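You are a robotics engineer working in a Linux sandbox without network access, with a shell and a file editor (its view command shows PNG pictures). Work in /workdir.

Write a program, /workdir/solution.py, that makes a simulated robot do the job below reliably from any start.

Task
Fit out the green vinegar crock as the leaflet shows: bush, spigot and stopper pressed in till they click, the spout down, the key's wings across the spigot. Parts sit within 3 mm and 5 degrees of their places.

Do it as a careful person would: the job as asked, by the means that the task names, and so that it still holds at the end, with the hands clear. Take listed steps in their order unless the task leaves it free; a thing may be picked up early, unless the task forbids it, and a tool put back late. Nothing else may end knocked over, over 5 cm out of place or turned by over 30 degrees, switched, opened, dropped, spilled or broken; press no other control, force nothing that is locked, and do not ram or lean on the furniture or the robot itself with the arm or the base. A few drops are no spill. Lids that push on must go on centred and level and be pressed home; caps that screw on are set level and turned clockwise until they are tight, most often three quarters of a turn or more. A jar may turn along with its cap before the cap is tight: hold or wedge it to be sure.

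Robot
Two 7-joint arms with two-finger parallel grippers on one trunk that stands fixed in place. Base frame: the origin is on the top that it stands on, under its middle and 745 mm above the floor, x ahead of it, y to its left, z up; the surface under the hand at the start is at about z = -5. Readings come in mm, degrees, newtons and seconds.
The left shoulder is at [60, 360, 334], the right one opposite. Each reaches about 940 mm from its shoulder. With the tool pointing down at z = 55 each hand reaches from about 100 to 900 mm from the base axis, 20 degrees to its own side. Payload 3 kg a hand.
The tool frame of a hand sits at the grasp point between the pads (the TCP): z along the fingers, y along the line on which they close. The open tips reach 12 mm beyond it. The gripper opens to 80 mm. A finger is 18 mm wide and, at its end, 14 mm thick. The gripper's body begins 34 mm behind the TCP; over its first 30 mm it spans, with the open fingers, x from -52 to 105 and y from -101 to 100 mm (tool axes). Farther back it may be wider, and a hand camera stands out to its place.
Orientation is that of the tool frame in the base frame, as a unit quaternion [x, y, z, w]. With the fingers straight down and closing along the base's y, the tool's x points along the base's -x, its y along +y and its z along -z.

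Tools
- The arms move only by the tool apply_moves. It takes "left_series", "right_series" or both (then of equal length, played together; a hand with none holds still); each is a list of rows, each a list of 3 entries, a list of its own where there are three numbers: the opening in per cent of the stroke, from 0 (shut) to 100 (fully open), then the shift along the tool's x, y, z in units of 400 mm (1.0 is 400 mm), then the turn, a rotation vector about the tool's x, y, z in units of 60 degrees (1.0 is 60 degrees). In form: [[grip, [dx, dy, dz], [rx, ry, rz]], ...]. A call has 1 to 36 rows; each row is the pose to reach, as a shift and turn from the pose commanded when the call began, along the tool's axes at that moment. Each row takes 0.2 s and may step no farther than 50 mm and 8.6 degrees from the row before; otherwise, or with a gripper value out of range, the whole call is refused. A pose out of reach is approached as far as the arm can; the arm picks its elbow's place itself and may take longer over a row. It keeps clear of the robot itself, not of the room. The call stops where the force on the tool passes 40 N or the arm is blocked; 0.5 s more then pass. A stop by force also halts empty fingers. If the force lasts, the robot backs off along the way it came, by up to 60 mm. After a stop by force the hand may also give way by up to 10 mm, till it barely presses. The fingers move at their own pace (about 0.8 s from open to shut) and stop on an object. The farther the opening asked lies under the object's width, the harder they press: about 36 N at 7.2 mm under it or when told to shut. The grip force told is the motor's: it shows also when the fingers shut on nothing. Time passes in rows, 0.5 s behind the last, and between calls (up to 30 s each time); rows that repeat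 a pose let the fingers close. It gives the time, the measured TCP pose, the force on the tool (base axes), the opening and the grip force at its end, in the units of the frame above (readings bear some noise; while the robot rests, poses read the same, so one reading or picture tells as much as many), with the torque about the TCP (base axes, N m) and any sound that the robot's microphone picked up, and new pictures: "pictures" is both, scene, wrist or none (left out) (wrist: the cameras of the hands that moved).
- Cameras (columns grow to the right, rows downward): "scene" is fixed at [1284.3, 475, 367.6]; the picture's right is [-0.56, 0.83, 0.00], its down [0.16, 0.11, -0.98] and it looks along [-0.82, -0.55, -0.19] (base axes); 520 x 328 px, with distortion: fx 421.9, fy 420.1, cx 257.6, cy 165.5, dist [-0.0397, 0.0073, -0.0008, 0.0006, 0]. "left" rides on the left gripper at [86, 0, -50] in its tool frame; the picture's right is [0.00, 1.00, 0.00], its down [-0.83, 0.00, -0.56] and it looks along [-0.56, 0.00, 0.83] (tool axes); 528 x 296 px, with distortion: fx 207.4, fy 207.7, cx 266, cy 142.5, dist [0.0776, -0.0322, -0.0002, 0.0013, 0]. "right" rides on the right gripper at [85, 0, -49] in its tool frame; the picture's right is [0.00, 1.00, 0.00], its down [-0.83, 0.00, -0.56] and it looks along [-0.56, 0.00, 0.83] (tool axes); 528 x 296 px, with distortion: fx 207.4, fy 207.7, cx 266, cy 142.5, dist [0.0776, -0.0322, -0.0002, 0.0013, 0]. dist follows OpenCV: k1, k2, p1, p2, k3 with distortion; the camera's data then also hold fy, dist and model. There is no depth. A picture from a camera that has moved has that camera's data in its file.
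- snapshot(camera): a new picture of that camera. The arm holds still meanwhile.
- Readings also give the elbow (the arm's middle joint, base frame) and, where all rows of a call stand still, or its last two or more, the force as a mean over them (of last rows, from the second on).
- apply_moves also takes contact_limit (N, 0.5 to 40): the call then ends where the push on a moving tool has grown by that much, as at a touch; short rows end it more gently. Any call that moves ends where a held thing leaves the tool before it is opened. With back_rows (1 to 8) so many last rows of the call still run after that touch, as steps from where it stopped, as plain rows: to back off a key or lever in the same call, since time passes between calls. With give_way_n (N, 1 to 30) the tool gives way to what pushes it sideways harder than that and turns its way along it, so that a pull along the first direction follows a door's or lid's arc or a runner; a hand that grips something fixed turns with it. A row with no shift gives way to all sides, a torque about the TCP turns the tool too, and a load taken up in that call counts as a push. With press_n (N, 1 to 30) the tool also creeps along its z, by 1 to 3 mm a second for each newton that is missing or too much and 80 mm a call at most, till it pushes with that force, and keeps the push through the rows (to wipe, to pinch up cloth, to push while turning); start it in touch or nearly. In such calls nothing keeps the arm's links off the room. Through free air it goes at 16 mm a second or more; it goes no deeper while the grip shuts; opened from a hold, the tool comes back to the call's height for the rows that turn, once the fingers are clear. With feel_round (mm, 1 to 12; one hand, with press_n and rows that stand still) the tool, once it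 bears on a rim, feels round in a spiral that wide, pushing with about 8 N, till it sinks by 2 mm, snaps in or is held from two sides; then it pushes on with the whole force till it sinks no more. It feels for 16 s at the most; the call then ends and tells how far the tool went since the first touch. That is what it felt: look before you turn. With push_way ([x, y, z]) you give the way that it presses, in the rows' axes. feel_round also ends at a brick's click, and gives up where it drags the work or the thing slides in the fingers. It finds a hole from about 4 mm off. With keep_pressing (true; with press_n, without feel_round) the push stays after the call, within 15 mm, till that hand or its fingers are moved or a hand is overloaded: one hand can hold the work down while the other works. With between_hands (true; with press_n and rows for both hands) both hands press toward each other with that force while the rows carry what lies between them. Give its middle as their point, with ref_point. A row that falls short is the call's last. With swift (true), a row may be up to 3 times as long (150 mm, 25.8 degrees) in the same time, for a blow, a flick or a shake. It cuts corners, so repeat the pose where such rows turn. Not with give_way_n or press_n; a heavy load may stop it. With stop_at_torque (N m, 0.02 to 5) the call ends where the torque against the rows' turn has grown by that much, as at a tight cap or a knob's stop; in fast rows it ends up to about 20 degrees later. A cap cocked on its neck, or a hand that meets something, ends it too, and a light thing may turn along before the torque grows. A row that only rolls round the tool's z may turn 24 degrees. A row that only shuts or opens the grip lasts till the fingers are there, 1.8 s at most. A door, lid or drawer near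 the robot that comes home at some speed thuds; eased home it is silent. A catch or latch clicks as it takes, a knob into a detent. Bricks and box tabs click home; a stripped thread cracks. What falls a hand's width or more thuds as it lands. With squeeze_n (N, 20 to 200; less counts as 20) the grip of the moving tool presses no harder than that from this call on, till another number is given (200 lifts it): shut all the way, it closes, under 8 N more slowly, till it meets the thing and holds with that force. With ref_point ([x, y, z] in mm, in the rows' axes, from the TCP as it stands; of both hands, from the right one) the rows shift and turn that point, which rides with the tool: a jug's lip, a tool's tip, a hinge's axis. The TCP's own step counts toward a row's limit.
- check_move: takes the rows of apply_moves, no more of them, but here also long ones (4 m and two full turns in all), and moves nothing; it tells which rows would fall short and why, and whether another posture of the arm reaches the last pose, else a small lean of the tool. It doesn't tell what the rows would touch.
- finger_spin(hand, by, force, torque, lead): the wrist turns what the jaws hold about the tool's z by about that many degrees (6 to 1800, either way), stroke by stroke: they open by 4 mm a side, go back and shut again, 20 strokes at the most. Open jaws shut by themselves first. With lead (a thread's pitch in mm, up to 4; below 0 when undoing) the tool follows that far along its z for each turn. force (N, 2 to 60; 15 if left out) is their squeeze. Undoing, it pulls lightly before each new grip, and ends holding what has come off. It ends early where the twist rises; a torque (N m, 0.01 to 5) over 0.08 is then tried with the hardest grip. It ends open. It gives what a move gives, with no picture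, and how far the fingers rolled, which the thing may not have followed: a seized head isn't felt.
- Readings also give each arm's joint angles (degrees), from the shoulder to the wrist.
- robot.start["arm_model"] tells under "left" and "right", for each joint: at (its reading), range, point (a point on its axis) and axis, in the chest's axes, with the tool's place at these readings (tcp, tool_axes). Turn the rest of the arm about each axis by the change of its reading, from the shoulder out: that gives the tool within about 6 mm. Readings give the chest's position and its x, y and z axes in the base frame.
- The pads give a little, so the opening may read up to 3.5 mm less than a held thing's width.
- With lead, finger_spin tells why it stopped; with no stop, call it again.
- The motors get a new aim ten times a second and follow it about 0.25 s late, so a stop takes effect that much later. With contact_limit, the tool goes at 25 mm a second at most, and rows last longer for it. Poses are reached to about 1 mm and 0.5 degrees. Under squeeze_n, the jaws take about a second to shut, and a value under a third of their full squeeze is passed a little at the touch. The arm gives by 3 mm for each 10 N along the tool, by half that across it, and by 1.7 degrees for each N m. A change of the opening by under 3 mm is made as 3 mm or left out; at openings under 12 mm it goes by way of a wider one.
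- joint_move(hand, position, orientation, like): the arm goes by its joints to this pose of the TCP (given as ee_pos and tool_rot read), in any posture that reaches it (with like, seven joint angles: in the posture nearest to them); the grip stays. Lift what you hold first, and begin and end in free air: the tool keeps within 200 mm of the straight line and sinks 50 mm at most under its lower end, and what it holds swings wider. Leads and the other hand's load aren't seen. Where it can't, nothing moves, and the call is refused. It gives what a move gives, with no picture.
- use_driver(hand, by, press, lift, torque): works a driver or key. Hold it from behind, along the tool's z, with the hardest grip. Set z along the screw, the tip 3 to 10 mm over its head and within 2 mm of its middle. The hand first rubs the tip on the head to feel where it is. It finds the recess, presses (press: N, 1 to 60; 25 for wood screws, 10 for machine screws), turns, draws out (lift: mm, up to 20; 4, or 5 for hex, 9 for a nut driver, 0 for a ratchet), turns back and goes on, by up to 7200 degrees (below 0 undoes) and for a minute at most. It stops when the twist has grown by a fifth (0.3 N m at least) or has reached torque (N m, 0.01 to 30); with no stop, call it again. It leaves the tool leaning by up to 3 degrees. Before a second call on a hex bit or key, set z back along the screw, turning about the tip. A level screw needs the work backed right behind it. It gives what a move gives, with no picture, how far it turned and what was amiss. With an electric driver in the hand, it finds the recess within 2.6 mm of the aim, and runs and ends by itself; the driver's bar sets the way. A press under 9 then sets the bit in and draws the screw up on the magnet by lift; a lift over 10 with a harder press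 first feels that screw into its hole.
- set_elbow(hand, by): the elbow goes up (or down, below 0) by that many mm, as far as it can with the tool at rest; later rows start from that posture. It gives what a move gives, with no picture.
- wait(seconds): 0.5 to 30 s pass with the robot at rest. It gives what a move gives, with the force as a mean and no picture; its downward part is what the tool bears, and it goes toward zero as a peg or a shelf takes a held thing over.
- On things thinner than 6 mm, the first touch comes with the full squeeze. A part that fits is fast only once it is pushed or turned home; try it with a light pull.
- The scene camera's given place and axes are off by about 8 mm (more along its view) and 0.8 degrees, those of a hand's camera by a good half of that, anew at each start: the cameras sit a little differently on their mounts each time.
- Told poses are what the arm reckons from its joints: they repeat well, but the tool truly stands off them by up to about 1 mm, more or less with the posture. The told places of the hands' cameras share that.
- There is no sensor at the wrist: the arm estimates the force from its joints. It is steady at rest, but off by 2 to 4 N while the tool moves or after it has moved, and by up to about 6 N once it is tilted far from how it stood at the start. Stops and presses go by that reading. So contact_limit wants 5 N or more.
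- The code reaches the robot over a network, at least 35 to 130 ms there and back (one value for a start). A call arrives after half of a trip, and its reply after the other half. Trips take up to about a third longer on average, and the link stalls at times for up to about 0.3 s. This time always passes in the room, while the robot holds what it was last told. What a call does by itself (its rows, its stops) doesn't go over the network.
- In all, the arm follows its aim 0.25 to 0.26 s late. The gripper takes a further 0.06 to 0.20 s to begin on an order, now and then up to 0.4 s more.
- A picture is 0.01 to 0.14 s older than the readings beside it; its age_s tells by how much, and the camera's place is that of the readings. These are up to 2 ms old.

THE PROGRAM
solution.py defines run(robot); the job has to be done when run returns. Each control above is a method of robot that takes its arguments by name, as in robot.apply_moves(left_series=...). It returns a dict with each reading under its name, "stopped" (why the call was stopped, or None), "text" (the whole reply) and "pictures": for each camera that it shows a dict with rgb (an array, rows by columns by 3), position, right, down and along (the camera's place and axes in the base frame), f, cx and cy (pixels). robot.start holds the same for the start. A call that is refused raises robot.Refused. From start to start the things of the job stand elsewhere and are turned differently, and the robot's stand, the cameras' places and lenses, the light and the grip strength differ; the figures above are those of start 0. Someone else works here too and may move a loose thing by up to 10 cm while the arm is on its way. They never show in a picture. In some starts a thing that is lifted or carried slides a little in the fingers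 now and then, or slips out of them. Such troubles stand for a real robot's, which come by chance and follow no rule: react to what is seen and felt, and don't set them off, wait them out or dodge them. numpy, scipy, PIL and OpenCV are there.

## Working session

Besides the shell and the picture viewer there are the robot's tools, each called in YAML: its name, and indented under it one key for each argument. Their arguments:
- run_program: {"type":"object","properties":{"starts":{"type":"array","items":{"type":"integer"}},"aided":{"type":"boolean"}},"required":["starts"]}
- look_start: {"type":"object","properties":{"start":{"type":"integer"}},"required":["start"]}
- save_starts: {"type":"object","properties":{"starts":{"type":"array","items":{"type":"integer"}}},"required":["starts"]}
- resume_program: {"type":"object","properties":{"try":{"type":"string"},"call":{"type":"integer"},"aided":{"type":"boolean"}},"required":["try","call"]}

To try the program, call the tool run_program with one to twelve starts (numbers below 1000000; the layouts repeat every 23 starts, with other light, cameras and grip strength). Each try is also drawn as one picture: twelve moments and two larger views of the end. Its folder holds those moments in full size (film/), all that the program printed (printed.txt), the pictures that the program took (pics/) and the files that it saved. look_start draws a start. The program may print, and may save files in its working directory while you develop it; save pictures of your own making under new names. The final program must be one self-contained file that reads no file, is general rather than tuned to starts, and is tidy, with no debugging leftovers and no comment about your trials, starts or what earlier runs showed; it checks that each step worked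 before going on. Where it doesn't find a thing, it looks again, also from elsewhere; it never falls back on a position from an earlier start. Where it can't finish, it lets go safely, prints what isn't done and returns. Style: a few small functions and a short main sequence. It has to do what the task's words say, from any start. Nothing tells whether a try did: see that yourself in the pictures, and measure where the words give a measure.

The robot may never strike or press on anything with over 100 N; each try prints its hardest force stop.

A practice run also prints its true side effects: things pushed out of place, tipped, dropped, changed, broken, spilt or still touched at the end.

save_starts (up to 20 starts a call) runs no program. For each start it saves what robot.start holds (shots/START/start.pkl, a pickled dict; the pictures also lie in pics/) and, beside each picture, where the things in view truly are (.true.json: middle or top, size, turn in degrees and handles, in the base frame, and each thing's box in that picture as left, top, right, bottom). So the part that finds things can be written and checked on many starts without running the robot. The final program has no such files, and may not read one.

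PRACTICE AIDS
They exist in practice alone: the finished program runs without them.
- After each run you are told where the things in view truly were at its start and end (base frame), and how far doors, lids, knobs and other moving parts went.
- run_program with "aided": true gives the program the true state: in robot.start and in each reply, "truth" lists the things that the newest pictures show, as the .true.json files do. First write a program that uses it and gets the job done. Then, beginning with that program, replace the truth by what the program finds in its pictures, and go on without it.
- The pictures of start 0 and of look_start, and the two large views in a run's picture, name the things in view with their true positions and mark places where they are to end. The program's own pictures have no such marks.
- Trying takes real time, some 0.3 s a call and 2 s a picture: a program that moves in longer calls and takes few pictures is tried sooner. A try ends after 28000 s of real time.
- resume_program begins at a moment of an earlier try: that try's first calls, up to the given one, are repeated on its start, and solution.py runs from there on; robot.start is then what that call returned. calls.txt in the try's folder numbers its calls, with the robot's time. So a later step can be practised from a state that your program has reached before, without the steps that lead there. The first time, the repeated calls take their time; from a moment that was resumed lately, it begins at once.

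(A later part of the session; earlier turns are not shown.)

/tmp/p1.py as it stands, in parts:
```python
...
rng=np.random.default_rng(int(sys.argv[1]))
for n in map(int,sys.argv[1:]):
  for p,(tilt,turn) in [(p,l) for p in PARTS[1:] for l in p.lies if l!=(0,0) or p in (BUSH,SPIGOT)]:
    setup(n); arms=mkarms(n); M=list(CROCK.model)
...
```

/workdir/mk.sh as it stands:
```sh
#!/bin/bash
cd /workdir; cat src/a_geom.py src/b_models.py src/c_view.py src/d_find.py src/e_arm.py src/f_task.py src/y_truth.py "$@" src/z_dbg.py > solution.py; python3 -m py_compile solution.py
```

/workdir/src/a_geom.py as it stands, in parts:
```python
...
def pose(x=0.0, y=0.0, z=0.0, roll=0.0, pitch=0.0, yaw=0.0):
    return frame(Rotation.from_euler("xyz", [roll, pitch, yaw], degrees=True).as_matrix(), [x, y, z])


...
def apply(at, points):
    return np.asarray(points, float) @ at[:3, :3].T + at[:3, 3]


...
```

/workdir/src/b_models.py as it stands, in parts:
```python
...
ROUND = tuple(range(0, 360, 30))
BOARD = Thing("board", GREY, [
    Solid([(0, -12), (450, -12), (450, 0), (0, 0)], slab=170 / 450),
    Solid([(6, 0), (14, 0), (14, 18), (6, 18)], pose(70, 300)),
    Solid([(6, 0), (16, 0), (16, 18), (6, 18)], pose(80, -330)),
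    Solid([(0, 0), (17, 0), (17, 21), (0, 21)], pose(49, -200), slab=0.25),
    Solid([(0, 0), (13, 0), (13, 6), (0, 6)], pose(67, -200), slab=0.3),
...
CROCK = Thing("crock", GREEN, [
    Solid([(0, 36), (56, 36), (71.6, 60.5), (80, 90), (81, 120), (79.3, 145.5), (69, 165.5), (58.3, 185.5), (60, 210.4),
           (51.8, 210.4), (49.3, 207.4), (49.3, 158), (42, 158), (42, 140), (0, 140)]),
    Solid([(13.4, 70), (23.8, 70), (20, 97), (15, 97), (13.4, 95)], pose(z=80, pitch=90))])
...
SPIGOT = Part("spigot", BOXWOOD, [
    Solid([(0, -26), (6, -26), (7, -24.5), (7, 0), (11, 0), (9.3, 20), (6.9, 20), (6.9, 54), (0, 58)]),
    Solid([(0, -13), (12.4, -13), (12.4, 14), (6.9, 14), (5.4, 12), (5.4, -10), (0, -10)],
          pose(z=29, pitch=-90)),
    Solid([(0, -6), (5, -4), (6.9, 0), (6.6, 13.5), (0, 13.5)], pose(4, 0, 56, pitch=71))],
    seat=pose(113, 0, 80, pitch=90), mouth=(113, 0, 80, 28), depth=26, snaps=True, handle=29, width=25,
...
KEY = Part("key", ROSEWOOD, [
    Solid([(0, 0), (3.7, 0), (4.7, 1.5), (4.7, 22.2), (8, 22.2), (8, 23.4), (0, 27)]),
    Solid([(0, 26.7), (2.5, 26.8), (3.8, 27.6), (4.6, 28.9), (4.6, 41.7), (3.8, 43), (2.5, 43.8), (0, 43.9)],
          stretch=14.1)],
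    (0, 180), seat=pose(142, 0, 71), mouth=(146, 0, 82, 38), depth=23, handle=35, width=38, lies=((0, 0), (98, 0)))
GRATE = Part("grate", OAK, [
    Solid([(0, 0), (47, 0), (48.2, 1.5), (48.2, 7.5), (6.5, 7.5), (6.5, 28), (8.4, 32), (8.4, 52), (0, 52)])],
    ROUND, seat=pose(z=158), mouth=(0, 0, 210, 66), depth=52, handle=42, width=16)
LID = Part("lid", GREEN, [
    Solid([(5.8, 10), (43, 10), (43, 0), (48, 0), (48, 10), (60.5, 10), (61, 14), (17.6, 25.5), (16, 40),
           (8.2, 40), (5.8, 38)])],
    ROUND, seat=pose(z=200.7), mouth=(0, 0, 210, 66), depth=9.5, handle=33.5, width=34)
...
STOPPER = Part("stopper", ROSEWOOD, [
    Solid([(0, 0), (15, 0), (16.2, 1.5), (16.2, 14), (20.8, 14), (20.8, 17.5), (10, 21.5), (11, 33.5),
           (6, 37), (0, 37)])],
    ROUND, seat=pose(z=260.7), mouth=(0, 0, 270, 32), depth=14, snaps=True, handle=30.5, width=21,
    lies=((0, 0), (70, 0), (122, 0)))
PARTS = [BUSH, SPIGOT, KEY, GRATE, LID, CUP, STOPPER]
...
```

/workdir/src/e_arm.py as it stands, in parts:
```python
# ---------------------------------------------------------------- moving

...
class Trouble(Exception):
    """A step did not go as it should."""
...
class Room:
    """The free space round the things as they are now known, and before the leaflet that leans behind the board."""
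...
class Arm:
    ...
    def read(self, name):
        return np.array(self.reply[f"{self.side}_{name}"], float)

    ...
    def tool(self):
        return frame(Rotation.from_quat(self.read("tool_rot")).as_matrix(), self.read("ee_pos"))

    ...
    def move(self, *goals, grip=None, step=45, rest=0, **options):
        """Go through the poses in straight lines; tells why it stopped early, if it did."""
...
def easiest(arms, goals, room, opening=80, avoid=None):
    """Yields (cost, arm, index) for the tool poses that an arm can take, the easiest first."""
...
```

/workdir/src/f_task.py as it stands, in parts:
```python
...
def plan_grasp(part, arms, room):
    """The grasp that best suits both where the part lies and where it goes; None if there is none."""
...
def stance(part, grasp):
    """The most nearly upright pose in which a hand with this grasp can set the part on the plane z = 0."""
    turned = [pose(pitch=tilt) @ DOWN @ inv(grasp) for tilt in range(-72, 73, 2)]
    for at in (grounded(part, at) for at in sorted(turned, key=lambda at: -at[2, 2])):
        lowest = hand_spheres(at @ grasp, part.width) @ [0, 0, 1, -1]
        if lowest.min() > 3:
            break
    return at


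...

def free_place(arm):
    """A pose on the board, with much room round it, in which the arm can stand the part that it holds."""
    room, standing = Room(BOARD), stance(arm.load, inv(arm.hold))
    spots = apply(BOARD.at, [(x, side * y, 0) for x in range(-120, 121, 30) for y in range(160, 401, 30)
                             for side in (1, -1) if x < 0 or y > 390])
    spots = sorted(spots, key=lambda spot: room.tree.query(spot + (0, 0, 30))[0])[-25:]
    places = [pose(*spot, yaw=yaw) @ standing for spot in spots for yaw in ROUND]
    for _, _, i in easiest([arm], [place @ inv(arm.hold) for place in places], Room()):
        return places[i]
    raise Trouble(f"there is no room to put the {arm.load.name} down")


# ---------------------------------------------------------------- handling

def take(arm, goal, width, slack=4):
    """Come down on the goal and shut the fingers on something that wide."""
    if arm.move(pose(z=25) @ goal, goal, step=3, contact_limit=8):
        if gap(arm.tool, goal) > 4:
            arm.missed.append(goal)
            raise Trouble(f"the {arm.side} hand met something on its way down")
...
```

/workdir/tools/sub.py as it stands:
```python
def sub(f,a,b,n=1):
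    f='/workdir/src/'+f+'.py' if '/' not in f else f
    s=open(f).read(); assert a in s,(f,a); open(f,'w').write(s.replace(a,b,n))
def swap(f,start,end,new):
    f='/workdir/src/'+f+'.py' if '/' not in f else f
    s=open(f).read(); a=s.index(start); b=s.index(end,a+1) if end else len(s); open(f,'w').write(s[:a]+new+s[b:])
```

```bash
cd /workdir && cat > /tmp/e5.py <<'E'
exec(open('/workdir/tools/sub.py').read())
swap('f_task','def free_place(','# ------','''def free_place(arm):
    """Where to stand the held part: with much room round it and, if possible, so that it can be taken for its seat."""
    part, room, standing = arm.load, Room(BOARD), stance(arm.load, inv(arm.hold))
    spots = [apply(BOARD.at, [(x, side * y, 0) for x in range(-120, 121, 30) for y in range(100, 401, 30)
                              if x < 0 or not 130 < y < 400]) for side in (1, -1)]
    spots = [spot for half in spots for spot in sorted(half, key=lambda spot: room.tree.query(spot + (0, 0, 30))[0])[-20:]]
    places, kinds = [pose(*spot, yaw=yaw) @ standing for spot in spots for yaw in ROUND], {}
    for _, _, i in easiest([arm], [place @ inv(arm.hold) for place in places], Room()):
        kinds.setdefault((i < len(places) / 2, i % len(ROUND)), places[i])
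    if not kinds:
        raise Trouble(f"there is no room to put the {part.name} down")
    for part.at in [*kinds.values(), next(iter(kinds.values()))]:
        if plan_grasp(part, [arm, arm.other], Room(part)):
            break
    place, part.at = part.at, None
    return place


''')
sub('f_task','range(-72, 73, 2)','range(-76, 77, 2)')
sub('/tmp/p1.py','for p in PARTS[1:] for l','for p in (SPIGOT,KEY,STOPPER) for l')
sub('/tmp/p1.py','if t>3:','if t>4.5:')
E
python3 /tmp/e5.py && ./mk.sh && (OMP_NUM_THREADS=1 python3 /tmp/p1.py 5 10 16 > /tmp/o2.txt 2>&1 &) ; OMP_NUM_THREADS=1 python3 /tmp/p1.py 0 13 2 | cut -c1-150; sleep 60; cut -c1-150 /tmp/o2.txt
```

```text
0 spigot 0 0: direct right lean -34 tilt 34 | 4s
0 spigot 82 0: direct left lean -70 tilt 12 | 6s
0 spigot 87 90: stand(4) 0 left lean -76 tilt 11 | direct right lean -34 tilt 34 | 11s
0 spigot 87 -90: stand(4) 0 left lean -76 tilt 11 | direct right lean -29 tilt 29 | 7s
0 spigot 90 180: stand(4) 0 left lean -76 tilt 14 | direct left lean -59 tilt 59 | 4s
0 key 98 0: stand(25) 20 left lean -78 tilt 19 | direct right lean -75 tilt 22 | 4s
0 stopper 70 0: stand(25) 45 left lean -98 tilt 30 | direct left lean -75 tilt 5 | 5s
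0 stopper 122 0: stand(4) 20 left lean -88 tilt 33 | direct left lean 0 tilt 0 | 8s
13 spigot 0 0: stand(4) 0 left lean 0 tilt 0 | direct left lean -45 tilt 45 | 3s
13 spigot 82 0: direct left lean -59 tilt 21 | 3s
13 spigot 87 90: stand(4) 0 left lean -76 tilt 11 | direct left lean -55 tilt 55 | 6s
13 spigot 87 -90: stand(4) 0 left lean -76 tilt 11 | direct left lean -45 tilt 45 | 3s
13 spigot 90 180: stand(4) 0 left lean -76 tilt 14 | direct right lean -34 tilt 34 | 2s
13 key 98 0: stand(4) 7 left lean 51 tilt 46 | stand(4) 7 left lean -80 tilt 18 | stand(4) 8 left lean 51 tilt 45 | 16s
13 stopper 70 0: direct left lean -54 tilt 30 | 1s
13 stopper 122 0: stand(25) 65 left lean 96 tilt 30 | direct left lean 45 tilt 25 | 5s
2 spigot 0 0: direct right lean -45 tilt 45 | 3s
2 spigot 82 0: direct left lean -75 tilt 6 | 3s
2 spigot 87 90: stand(25) 24 left lean -68 tilt 20 | stand(4) 0 left lean -72 tilt 9 | direct right lean -29 tilt 29 | 7s
2 spigot 87 -90: stand(4) 0 left lean 51 tilt 35 | direct right lean -45 tilt 44 | 10s
2 spigot 90 180: stand(4) 0 left lean -76 tilt 14 | direct left lean -70 tilt 70 | 4s
2 key 98 0: stand(4) 4 left lean 48 tilt 49 | direct left lean 20 tilt 16 | 7s
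2 stopper 70 0: direct left lean -75 tilt 4 | 1s
2 stopper 122 0: stand(4) 19 left lean -88 tilt 33 | direct left lean 0 tilt 0 | 8s
5 spigot 0 0: stand(4) 0 left lean 0 tilt 0 | direct right lean -39 tilt 39 | 30s
5 spigot 82 0: stand(25) 37 left lean -111 tilt 29 | direct right lean -75 tilt 7 | 22s
5 spigot 87 90: stand(25) 12 left lean -87 tilt 0 | stand(4) 0 left lean -76 tilt 5 | direct right lean -39 tilt 39 | 11s
5 spigot 87 -90: stand(4) 0 left lean -76 tilt 11 | direct right lean -45 tilt 45 | 9s
5 spigot 90 180: stand(4) 0 left lean -68 tilt 21 | direct right lean -24 tilt 24 | 9s
5 key 98 0: direct left lean 50 tilt 47 | 0s
5 stopper 70 0: direct left lean 39 tilt 30 | 1s
5 stopper 122 0: stand(25) 57 right lean 92 tilt 30 | direct right lean 65 tilt 4 | 4s
10 spigot 0 0: stand(4) 0 left lean 0 tilt 0 | direct right lean -45 tilt 45 | 9s
10 spigot 82 0: stand(25) 9 left lean -62 tilt 19 | direct right lean -59 tilt 21 | 7s
10 spigot 87 90: stand(25) 7 left lean -67 tilt 19 | stand(4) 0 left lean -76 tilt 5 | direct right lean -50 tilt 50 | 14s
10 spigot 87 -90: stand(25) 1 left lean -67 tilt 19 | direct right lean -50 tilt 51 | 10s
10 spigot 90 180: stand(4) 0 left lean -76 tilt 14 | direct right lean -50 tilt 49 | 9s
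10 key 98 0: direct right lean 65 tilt 32 | 0s
10 stopper 70 0: direct right lean 34 tilt 35 | 2s
10 stopper 122 0: stand(4) 49 left lean 92 tilt 29 | direct right lean -65 tilt 4 | 7s
16 spigot 0 0: stand(4) 0 left lean 19 tilt 19 | direct right lean -39 tilt 39 | 24s

16 spigot 90 180: stand(4) 0 left lean 51 tilt 37 | stand(4) 0 left lean 0 tilt 0 | stand(4) 0 left lean 0 tilt 0 | 16s
16 key 98 0: direct left lean 54 tilt 43 | 1s
16 cup 72 0: direct left lean -70 tilt 1 | 2s
16 stopper 70 0: direct left lean 20 tilt 50 | 2s
16 stopper 122 0: stand(4) 20 left lean -88 tilt 33 | direct left lean 0 tilt 0 | 7s
```

```bash
cd /workdir && pkill -f p1.py; cat > /tmp/drop2.py <<'E'

_pick=pick; _dropped=set()
def pick(part, arms, plan):
    arm=_pick(part, arms, plan)
    if part.name in _dropped or part.started or part in (GRATE,LID): return arm
    _dropped.add(part.name); rng=np.random.default_rng(int(CROCK.at[0,3]*10)+len(_dropped))
    arm.load=None
    arm.move(pose(*rng.uniform(-25,25,2),rng.uniform(0,20))@arm.tool@pose(pitch=rng.uniform(-15,15),roll=rng.uniform(-12,12)),step=8,rest=1)
    arm.move(grip=80,rest=8)
    raise Trouble('practice drop')
E
./mk.sh /tmp/drop2.py
```

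```text
(no output)
```

run_program:
  starts: [13,7,14,15]
  aided: true

```text
start 13: the program ran to its end; ended at 1496 s after 554 calls; force stops 0; side effects: none; picture: runs/026_start13/film.png
truly, at the start (base frame, mm): spigot key middle [710.0, 346.0, 32.0], turned 51.0 degrees; round wooden grate middle [521.0, -418.0, 36.0], turned -52.0 degrees; stoneware lid middle [503.0, 440.0, 30.0], turned 54.0 degrees; filling cup middle [307.0, -262.0, 42.0], turned 36.0 degrees; cork bush middle [539.0, -189.0, 32.0], turned 82.0 degrees; boxwood spigot middle [603.0, 216.0, 39.0], turned 82.0 degrees; knobbed stopper middle [388.0, 185.0, 28.0], turned -7.0 degrees; stoneware crock middle [450.0, 25.0, 115.0], turned 82.0 degrees; leaflet middle [252.0, 373.0, 131.0], turned 87.0 degrees; crock parts board middle [510.0, 17.0, 20.0], turned 82.0 degrees
truly, at the end (base frame, mm): spigot key middle [573.0, 17.0, 104.0], turned 77.0 degrees; stoneware lid middle [434.0, 49.0, 231.0], turned -20.0 degrees; filling cup middle [284.0, -245.0, 17.0], turned 105.0 degrees; cork bush middle [529.0, 27.0, 90.0], turned 77.0 degrees; boxwood spigot middle [565.0, 19.0, 87.0], turned 77.0 degrees; knobbed stopper middle [388.0, 185.0, 28.0], turned -7.0 degrees; leaflet middle [252.0, 373.0, 131.0], turned 87.0 degrees
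bush: practice drop
spigot: practice drop
key: practice drop
grate: the crock is not where it was
cup: practice drop
cup: no hand can take the cup as it lies
cup: no hand can take the cup as it lies
cup: no hand can take the cup as it lies
cup: no hand can take the cup as it lies
cup: no hand can take the cup as it lies
cup: no hand can take the cup as it lies
Not fitted: cup, stopper

start 7: the program ran to its end; ended at 2870 s after 653 calls; force stops 0; side effects: crock bush on the floor; picture: runs/026_start7/film.png
truly, at the start (base frame, mm): spigot key middle [789.0, 246.0, 26.0], turned 175.0 degrees; round wooden grate middle [291.0, -349.0, 30.0], turned 26.0 degrees; stoneware lid middle [653.0, 318.0, 24.0], turned 150.0 degrees; filling cup middle [225.0, -100.0, 36.0], turned -56.0 degrees; cork bush middle [394.0, -166.0, 26.0], turned 56.0 degrees; boxwood spigot middle [633.0, 167.0, 33.0], turned 56.0 degrees; knobbed stopper middle [496.0, 269.0, 23.0], turned 13.0 degrees; leaflet middle [342.0, 426.0, 125.0], turned 53.0 degrees; stoneware crock middle [410.0, 65.0, 109.0], turned 56.0 degrees; crock parts board middle [460.0, 31.0, 15.0], turned 56.0 degrees
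truly, at the end (base frame, mm): spigot key middle [789.0, 246.0, 26.0], turned 175.0 degrees; round wooden grate middle [291.0, -349.0, 30.0], turned 26.0 degrees; stoneware lid middle [653.0, 318.0, 24.0], turned 150.0 degrees; filling cup middle [210.0, -124.0, 19.0], turned -34.0 degrees; boxwood spigot middle [633.0, 167.0, 33.0], turned 56.0 degrees; knobbed stopper middle [496.0, 269.0, 23.0], turned 13.0 degrees; leaflet middle [342.0, 426.0, 125.0], turned 53.0 degrees
bush: practice drop
bush: practice drop
bush: no hand can take the bush as it lies
bush: the bush does not stay put
bush: the bush does not stay put
bush: the bush does not stay put
bush: the bush does not stay put
Not fitted: bush, spigot, key, grate, lid, cup, stopper

start 14: the program ran to its end; ended at 1034 s after 452 calls; force stops 0; side effects: none; picture: runs/026_start14/film.png
truly, at the start (base frame, mm): spigot key middle [617.0, 66.0, 34.0], turned 9.0 degrees; round wooden grate middle [375.0, -595.0, 38.0], turned -46.0 degrees; stoneware lid middle [457.0, 185.0, 32.0], turned -23.0 degrees; filling cup middle [555.0, -628.0, 44.0], turned 18.0 degrees; cork bush middle [557.0, -399.0, 34.0], turned 89.0 degrees; boxwood spigot middle [577.0, 10.0, 41.0], turned 89.0 degrees; knobbed stopper middle [437.0, 32.0, 30.0], turned 152.0 degrees; stoneware crock middle [445.0, -197.0, 117.0], turned 89.0 degrees; crock parts board middle [505.0, -198.0, 22.0], turned 89.0 degrees
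truly, at the end (base frame, mm): spigot key middle [578.0, -191.0, 106.0], turned 91.0 degrees; stoneware lid middle [437.0, -196.0, 233.0], turned -46.0 degrees; filling cup middle [437.0, -613.0, 26.0], turned 36.0 degrees; cork bush middle [533.0, -193.0, 92.0], turned 92.0 degrees; boxwood spigot middle [570.0, -192.0, 89.0], turned 92.0 degrees; knobbed stopper middle [437.0, 32.0, 30.0], turned 152.0 degrees
truly, parts that move: brown carton front bottom flap turns from 90 (shut) to 0 (open) degrees: 0 at the start, 0 to 0 on the way, 0 at the end
bush: practice drop
spigot: practice drop
key: practice drop
cup: practice drop
cup: the right hand met something on its way down
cup: the right arm finds no way up
cup: the right arm finds no way up
cup: the right arm finds no way up
cup: the right arm finds no way up
cup: the right arm finds no way up
Not fitted: cup, stopper

start 15: the program ran to its end; ended at 3269 s after 698 calls; force stops 0; side effects: crock bush on the floor; picture: runs/026_start15/film.png
truly, at the start (base frame, mm): spigot key middle [736.0, 192.0, 28.0], turned 24.0 degrees; round wooden grate middle [320.0, -291.0, 32.0], turned -14.0 degrees; stoneware lid middle [516.0, 349.0, 26.0], turned -140.0 degrees; filling cup middle [443.0, -422.0, 38.0], turned -10.0 degrees; cork bush middle [510.0, -253.0, 29.0], turned 76.0 degrees; boxwood spigot middle [621.0, 142.0, 35.0], turned 75.0 degrees; knobbed stopper middle [430.0, 189.0, 25.0], turned -167.0 degrees; stoneware crock middle [446.0, -30.0, 111.0], turned 75.0 degrees; crock parts board middle [505.0, -45.0, 17.0], turned 75.0 degrees
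truly, at the end (base frame, mm): spigot key middle [736.0, 192.0, 28.0], turned 24.0 degrees; round wooden grate middle [428.0, -223.0, 32.0], turned -14.0 degrees; stoneware lid middle [516.0, 349.0, 26.0], turned -140.0 degrees; filling cup middle [353.0, -446.0, 38.0], turned -127.0 degrees; boxwood spigot middle [621.0, 142.0, 35.0], turned 75.0 degrees; knobbed stopper middle [430.0, 189.0, 25.0], turned -167.0 degrees
bush: practice drop
bush: no hand can take the bush as it lies
bush: the bush is not in sight
bush: the bush is not in sight
bush: the bush does not stay put
bush: the bush does not stay put
bush: the bush does not stay put
Not fitted: bush, spigot, key, grate, lid, cup, stopper
```

```bash
cd /workdir; for s in 7 15; do echo == $s; ./lg 026_start$s '^# (TROUBLE|plan|CHECK (search|hover|near)|MOVED|slid|track|cost|find bush)|heard|LIMIT' 150 | head -42; done
```

```text
== 7
# find bush 1.63
# cost 209.18
# cost 209.18
# plan bush right 55.0 plan_grasp 4
# track bush 0.86 0.83
# hover bush err [ 0.4 -0.3 0.1] yaw -0.2 tilt 90
# track bush 0.82 0.84
# near bush err [ 0.5 -0.5 0.3] yaw -0.2 tilt 90
# slid 3.5 [ 0.51 0.28 -0.59] [ 0.05 -0.63 0.08] 0.74 0.86
# TROUBLE practice drop
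# find bush 1.28
# search bush err [-0.5 -0. 0.1] yaw 6.4 tilt 80
# cost inf
# cost 289.59
# plan cup left 4.0 plan_shift 4
# track cup 0.78 0.56
# hover cup err [ 1.5 -0.4 0.3] tilt 0
# track cup 0.74 0.55
# near cup err [ 1.5 -0.5 0.5] tilt 0
# slid 3.5 [-1.15 -0.21 0.34] [ 0.1 0.19 -0.01] 0.69 0.81
# MOVED bush [236.0, -120.0, 20.0] -> [725.0, 32.0, -687.0] yaw -78.0->-117.0 tilt 42
70 left {} t=179.6 p=[222.1, -111.4, 118.5] F=[1.1, 0.5, -1.6] w=79.9/0.1 q=[39, 21, 33, 127, -19, 50, -126] heard: thud
# TROUBLE practice drop
# MOVED bush [725.0, 32.0, -687.0] -> [651.0, 316.0, -732.0] yaw -117.0->-177.0 tilt 80
# MOVED bush [651.0, 316.0, -732.0] -> [556.0, 256.0, -732.0] yaw -177.0->-119.0 tilt 80
# MOVED bush [556.0, 256.0, -732.0] -> [553.0, 246.0, -732.0] yaw -119.0->178.0 tilt 80
# cost 289.59
# cost 289.59
# plan bush right 60.0 plan_grasp 4
# track bush 0.02 0.09
# hover bush none
# find bush 0.9
# find bush 0.86
# find bush 1.23
# find bush 0.97
# find bush 0.87
# find bush 0.8
# find bush 0.92
# find bush 0.92
# find bush 1.05
# search bush err [-360. -402.3 752.1] yaw -30.7 tilt 80
# cost inf
== 15
# find bush 1.51
# cost 208.39
# cost 208.39
# plan bush right 55.0 plan_grasp 4
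# track bush 0.83 0.73
# hover bush err [-0.6 1. -0.5] yaw -1.2 tilt 90
# track bush 0.71 0.69
# near bush err [-0.6 0.9 -0.5] yaw -1.2 tilt 90
# slid 3.5 [ 1.16 -0.24 -1.11] [-0.34 -1.26 -0.5 ] 0.69 0.81
46 right {} t=120.8 p=[534.2, -235.6, 81.5] F=[0.1, -1.1, -2.2] w=79.6/0.0 q=[-17, 41, 27, 104, 2, 80, -154] heard: thud, thud
# TROUBLE practice drop
# find bush 0.93
# find bush 1.05
# find bush 0.86
# find bush 1.14
# find bush 0.83
# find bush 0.78
# find bush 0.79
# find bush 0.8
# find bush 0.92
# search bush err [-608.3 -410.9 752.8] yaw -52.8 tilt 80
# cost inf
# cost 217.81
# plan grate right 32.0 plan_shift 4
# track grate 0.77 0.46
# hover grate err [ 0.4 -0.5 -0.5] tilt 0
# track grate 0.79 0.51
# near grate err [-1.5 -0.4 -1.2] tilt 0
# slid 3.5 [-0.11 -0.08 -2.77] [-0. -0.42 -0. ] 0.5 0.76
# cost 77.24
# search grate err [-0.2 1. 1.1] tilt 0
# cost 217.81
# cost 217.81
# plan bush right 55.0 plan_grasp 4
# track bush 0.0 0.0
# hover bush none
# find bush 1.1
# find bush 0.82
# find bush 0.9
# find bush 0.91
# find bush 0.89
# find bush 1.03
```

```bash
cd /workdir && for s in 13 14; do echo == $s; ./lg 026_start$s '^# (TROUBLE|plan|CHECK (search|near|before|aim)|MOVED|slid|cost inf|seated)|heard|LIMIT' 130 | uniq | sed -E 's/ q=\[[^]]*\]//'; done; ./lg 026_start14 . 230 | grep -B6 -A8 "met something"
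```

```text
== 13
# plan bush right 55.0 plan_grasp 4
# near bush err [ 1. 0.5 -0.1] yaw 0.1 tilt 90
# slid 3.5 [ 0. -0.29 -0.08] [-0.18 -0.54 -0.26] 0.65 0.77
# TROUBLE practice drop
# search bush err [ 0.1 -0.4 0.3] yaw 23.6 tilt 80
# plan bush right 60.0 plan_grasp 4
# near bush err [-0.6 -0.1 -0.1] yaw 22.7 tilt 80
# slid 3.5 [ 1.02 -0. -0.18] [ 0.03 -1.04 0.04] 0.66 0.78
# slid 2 [-0.72 0.23 0.62] [-0.08 0.06 -0.15] 0.77 0.89
# aim crock err [ 0.1 0.2 -0.2] yaw 0.3 tilt 90 0.69 [ 1.11 -0.08 -0.85]
# before bush err [0.6 0.3 0.1] yaw -1.6 tilt 91
94 right {} t=224.7 p=[552.2, 9.1, 92.7] F=[17.0, -3.3, -0.1] w=30.6/36.8 heard: snap
# short 0.04 heard: snap
# seated [-0.52 -0.43 -0.33] [ 0.45 0.24 -0. ] 0.77
# plan spigot left 60.0 plan_grasp 4
# near spigot err [ 0.2 1. -0.1] yaw 0.2 tilt 90
# slid 3.5 [-0.04 -0.12 0.55] [-0.03 -0.06 -0.19] 0.57 0.69
# TROUBLE practice drop
# search spigot err [ -80. -418.6 -1.4] yaw -38.2 tilt 82
# cost inf
# plan spigot right 84.0 plan_shift 4
# search spigot err [ 1.7 0.3 -1.4] yaw 30.5 tilt 82
# plan spigot left 76.0 plan_shift 4
# near spigot err [0.1 1.5 0.3] yaw 33.0 tilt 82
# slid 3.5 [-0.95 -0.82 0.37] [-0.02 -1.14 -1.13] 0.55 0.67
# cost inf
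# search spigot err [ 0.6 -0.7 1.1] yaw -53.3 tilt 0
# plan spigot left 55.0 plan_grasp 4
# near spigot err [ 0.7 -0.1 0.7] yaw -17.3 tilt 0
# slid 3.5 [-0.33 0.08 1.34] [-0. 0.71 0.19] 0.46 0.58
# slid 2 [-0.14 0.06 0.88] [0.01 0.2 0.12] 0.55 0.67
# aim crock err [1.8 0.8 0.6] yaw 0.2 tilt 90 0.78 [1.74 0.95 0.76]
# before spigot err [0.8 0.3 0. ] yaw 0.8 tilt 90
225 left {} t=818.1 p=[583.4, 5.8, 93.9] F=[21.6, -2.5, -5.0] w=24.5/37.0 heard: snap
# short -1.81 heard: snap
# seated [-0.12 -1.01 -1.78] [0.67 0.54 0.19] 0.64
# plan key left 5.0 plan_grasp 4
# near key err [1. 0.1 0.2] yaw -0.3 tilt 0
# slid 3.5 [ 0.01 -0.09 0. ] [-0.02 -0.03 0.12] 0.8 0.92
# TROUBLE practice drop
# search key err [ 0.1 -0.1 0.7] yaw 0.7 tilt 98
# cost inf
# plan key left 68.0 plan_shift 4
# near key err [ 1. -0.4 0.6] yaw 5.6 tilt 98
# slid 3.5 [ 0.41 -0.15 -0.61] [ 0.01 0.57 -0.23] 0.93 1.05
# search key err [1.5 0.6 0.6] yaw -0.5 tilt 0
# plan key left 5.0 plan_grasp 4
# near key err [ 1. -0.6 -0.8] yaw -0.3 tilt 0
# slid 3.5 [ 0.15 -0.24 -0.88] [ 0.01 0.42 -0.12] 0.8 0.92
# slid 2 [ 0.01 -0.09 0.55] [-0.02 0.55 -0.12] 0.79 0.91
# aim crock err [-0.1 0.7 -0.2] yaw -0.4 tilt 90 0.79 [-1.93 0.02 -0.74]
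# before key err [ 0.3 0.7 -1.3] yaw -0.3 tilt 0
# plan key right 30.0 plan_grasp 4
# near key err [ 0.9 -0.2 0.4] yaw -0.6 tilt 0
# seated [ 0.81 -0.24 1.2 ] [-0.23 0.1 -0.58] 0.71
# MOVED crock [449.0, 28.0, 117.0] -> [443.0, 46.0, 115.0] yaw 80.0->77.0 tilt 90
# plan grate right 0.0 plan_grasp 4
# near grate err [ 0.5 0.1 -0.4] tilt 0
# slid 3.5 [0.54 0.13 0.66] [ 0.03 -1.76 -0. ] 0.53 0.65
# slid 2 [-0.19 -0.1 0.22] [-0.09 -0.16 -0. ] 0.52 0.64
# aim crock err [ 4.1 -8.7 0.8] yaw 2.6 tilt 90 0.2 [-2.8 11.53 0.94]
# TROUBLE the crock is not where it was
# plan grate right 0.0 plan_grasp 4
# near grate err [ 0.2 -0.8 -0.7] tilt 0
# slid 3.5 [ 0.19 -0.02 0.6 ] [ 0.03 -2.01 -0.01] 0.57 0.69
# slid 2 [0.42 0.19 0.02] [0.14 0.01 0.01] 0.49 0.61
# aim crock err [-1.4 -0.5 -0.3] yaw 0.4 tilt 90 0.76 [-1.52 -1.07 -1.33]
# before grate err [ 0.2 0.2 -0.7] tilt 0
# seated [ 0.2 0.12 -2.13] [0.7 0.82 0. ] 0.65
# plan lid left 0.0 plan_grasp 4
# near lid err [ 0.6 0.9 -0.1] tilt 0
# slid 3.5 [ 0.48 0.02 -0.5 ] [ 0.01 -0.87 -0. ] 0.53 0.65
# slid 2 [-0.03 -0.34 -0.1 ] [-0.39 0.53 -0. ] 0.51 0.63
# aim crock err [-0.4 0.6 0.1] yaw 0.4 tilt 90 0.72 [1.03 1.06 0.46]
# before lid err [ 0.5 -0.3 0.3] tilt 0
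# seated [-0.33 0.81 0.15] [ 0.05 -0.29 -0. ] 0.67
# plan cup right 30.0 plan_grasp 4
# near cup err [ 1. 0.6 -0.2] tilt 0
# slid 3.5 [-1.6 -0.44 1.3 ] [-0.31 1.12 0.18] 0.62 0.74
# TROUBLE practice drop
# search cup err [ 0.4 -1.3 8.6] tilt 87
# cost inf
# TROUBLE no hand can take the cup as it lies
# cost inf
# TROUBLE no hand can take the cup as it lies
# cost inf
# TROUBLE no hand can take the cup as it lies
# cost inf
# TROUBLE no hand can take the cup as it lies
# cost inf
# TROUBLE no hand can take the cup as it lies
# cost inf
# TROUBLE no hand can take the cup as it lies
== 14
# plan bush right 45.0 plan_grasp 4
# near bush err [ 0.8 -0.3 0.8] yaw -0.5 tilt 90
# slid 3.5 [ 0.03 -0.05 0.28] [-0.14 -0.18 0.14] 0.71 0.83
# TROUBLE practice drop
# search bush err [-2.4 0.7 0.6] yaw 80.4 tilt 180
# cost inf
# plan bush right 148.0 plan_shift 4
# near bush err [-0.3 1.1 0. ] yaw 22.1 tilt 180
# slid 3.5 [ 0.82 0.03 -1.24] [ 0.15 -1.09 -0.1 ] 0.71 0.83
# cost inf
# search bush err [2.1 4.1 0.3] yaw -4.1 tilt 90
# plan bush right 40.0 plan_grasp 4
# near bush err [0.8 0.8 0.5] yaw 0.1 tilt 90
# slid 3.5 [ 0.19 -0.15 1.02] [-0.66 0.68 0.56] 0.89 1.01
# slid 2 [-0.23 0.28 0.26] [-0.01 0.11 0.01] 0.85 0.97
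# aim crock err [0.1 0.1 0.4] yaw -0.5 tilt 90 0.69 [ 0.8 -1.51 -0.22]
# before bush err [ 1.1 -0.3 1.2] yaw 1.9 tilt 92
114 right {} t=289.7 p=[550.2, -197.9, 94.0] F=[13.2, -0.6, -2.9] w=30.5/43.8 heard: snap
# short 0.84 heard: snap
# seated [0.31 0.68 0.26] [-0.21 0.27 -0. ] 1.0
# plan spigot right 65.0 plan_grasp 4
# near spigot err [-1.6 1.3 -0.4] yaw -1.1 tilt 90
# slid 3.5 [ 1.9 0.16 -0.69] [0.07 0.45 0.16] 0.64 0.76
# TROUBLE practice drop
# search spigot err [2.5 1.1 0.5] yaw 90.0 tilt 87
# cost inf
# plan spigot right 76.0 plan_shift 4
# near spigot err [-1.4 0.7 -0.3] yaw 88.8 tilt 87
# slid 3.5 [ 1.83 0.43 -1.34] [ 0.07 -0.32 0.49] 0.45 0.57
# search spigot err [1.3 2.4 1.1] yaw 19.5 tilt 0
# plan spigot right 50.0 plan_grasp 4
# near spigot err [-0.9 0.8 -1.1] yaw -57.8 tilt 0
# slid 3.5 [ 1.79 0.06 -0.59] [ 0.07 -0.43 -0.05] 0.55 0.67
# slid 2 [ 0.47 -0.09 0.02] [ 0.04 0.73 -0.09] 0.55 0.67
# aim crock err [0. 3. 0.5] yaw -0.7 tilt 90 0.74 [-0.11 1.64 0.11]
# before spigot err [-1.3 0.1 0.3] yaw -0.4 tilt 90
225 right {} t=591.0 p=[577.8, -191.9, 95.8] F=[22.4, 0.1, -5.2] w=24.9/44.1 heard: snap
# short -2.02 heard: snap
# seated [ 0.11 0.14 -0.93] [-0.27 0.6 -0.39] 0.67
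# plan key right 5.0 plan_grasp 4
# near key err [ 0. 1.4 -0.4] yaw -0.3 tilt 0
# slid 3.5 [ 1.57 0. -0.89] [-0.01 -1.33 -0.08] 0.75 0.87
# TROUBLE practice drop
# search key err [1.6 3.3 0.6] yaw -2.0 tilt 0
# plan key right 5.0 plan_grasp 4
# near key err [ 0.4 1.4 -0.1] yaw -0.4 tilt 0
# slid 3.5 [ 0.29 -0.07 0.06] [ 0. -0.27 -0.08] 0.81 0.93
# slid 2 [-1.38 -0.23 0.5 ] [-0.04 1.33 -0.02] 0.76 0.88
# aim crock err [-2.1 2.2 -1. ] yaw -0.2 tilt 90 0.79 [-2.1 0.14 -1.47]
# before key err [-0.1 1.2 0.3] yaw -0.2 tilt 0
# seated [-0.69 -0.32 1.49] [ 0.11 0.38 -1.34] 0.73
# plan grate right 10.0 plan_grasp 4
# near grate err [0.7 1.7 0.2] tilt 0
# slid 3.5 [ 0.42 -0.15 -0.6 ] [ 0.23 0.14 -0.04] 0.55 0.67
# slid 2 [-0.12 -0.02 -0.06] [ 0.26 -0.04 -0.05] 0.55 0.67
# aim crock err [-1.8 0.8 -0.2] yaw -0.2 tilt 90 0.75 [ 0.32 -1.39 0.82]
# before grate err [-0.4 -0.6 -0.1] tilt 0
# seated [-1.08 1.07 -1.72] [ 0.05 1.13 -0. ] 0.63
# plan lid right 0.0 plan_grasp 4
# near lid err [-1.1 1.5 -0.2] tilt 0
# slid 3.5 [ 0.35 -0.28 -0.52] [-0.17 -0.65 0. ] 0.47 0.59
# slid 2 [ 0.36 0.15 -0.57] [-0.03 -0.18 0. ] 0.49 0.61
# aim crock err [-1.9 1.1 -0.4] yaw -0.2 tilt 90 0.59 [-0.13 0.34 -0.19]
# before lid err [-0.3 0.8 -0.3] tilt 0
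# seated [1. 1.06 0.13] [ 0.34 -0.02 0.25] 0.57
# plan cup right 0.0 plan_grasp 4
# near cup err [0.6 0.6 0. ] tilt 0
# slid 3.5 [-0.14 -0.05 0.07] [-0. -0.6 -0. ] 0.59 0.71
# TROUBLE practice drop
# search cup err [-1.7 0.5 1.2] tilt 71
# cost inf
# plan cup right 42.88 plan_shift 25
# near cup err [0.6 0.5 0.5] tilt 71
# TROUBLE the right hand met something on its way down
# search cup err [-1.8 0.8 1.2] tilt 71
# cost inf
# plan cup right 72.02 plan_shift 25
# near cup err [-0.7 1. 0.2] tilt 71
# slid 3.5 [ 0.26 0.08 -0.1 ] [-0.06 0.35 0.16] 0.12 0.24
# search cup err [-1.1 1.3 1.2] tilt 72
# plan cup right 45.0 plan_grasp 4
# TROUBLE the right arm finds no way up
# plan cup right 45.0 plan_grasp 4
# TROUBLE the right arm finds no way up
# plan cup right 45.0 plan_grasp 4
# TROUBLE the right arm finds no way up
# plan cup right 45.0 plan_grasp 4
# TROUBLE the right arm finds no way up
# plan cup right 45.0 plan_grasp 4
# TROUBLE the right arm finds no way up
# hover cup err [0.8 0.4 0.6] tilt 71
421 right {} t=958.6 p=[583.5, -590.0, 63.3] F=[-1.6, -1.1, -0.4] w=80.0/0.1 q=[-24, 38, 6, 105, -29, 62, -29] 
422 snapshot right {camera: right} 
# track cup 0.77 0.85
# near cup err [0.6 0.5 0.5] tilt 71
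423 right {contact_limit: 8} t=962.3 p=[583.4, -589.5, 34.2] F=[-2.6, -1.7, 1.4] w=80.0/0.1 q=[-25, 41, 7, 103, -31, 60, -28] stopped in row 13: TOUCH
# TROUBLE the right hand met something on its way down
424 right {} t=963.7 p=[583.4, -589.5, 34.2] F=[-2.6, -1.9, 1.2] w=80.0/0.1 q=[-24, 41, 7, 103, -31, 60, -28] 
425 right {} t=965.5 p=[583.9, -588.6, 83.8] F=[-1.9, -0.8, -1.1] w=80.0/0.2 q=[-25, 36, 8, 105, -29, 64, -30] 
426 right {} t=966.5 p=[584.1, -588.6, 83.6] F=[-1.9, -0.7, -0.8] w=80.0/0.1 q=[-25, 36, 8, 105, -29, 64, -30] 
# travel right 1 30 (0, 0, 0, 0, 0, 0, 0)
427 right {} t=970.5 p=[440.8, -575.9, 430.0] F=[-1.4, 0.0, 0.1] w=80.0/0.1 q=[-34, -22, 4, 127, 1, 75, -30] 
# travel right 1 30 (0, 0, 0, 0, 0, 0, 0)
428 right {} t=975.6 p=[556.1, -575.9, 200.2] F=[-1.1, -0.4, -0.3] w=80.0/0.0 q=[-33, 11, 8, 125, 9, 48, 58] 
429 snapshot right {camera: right} 
```

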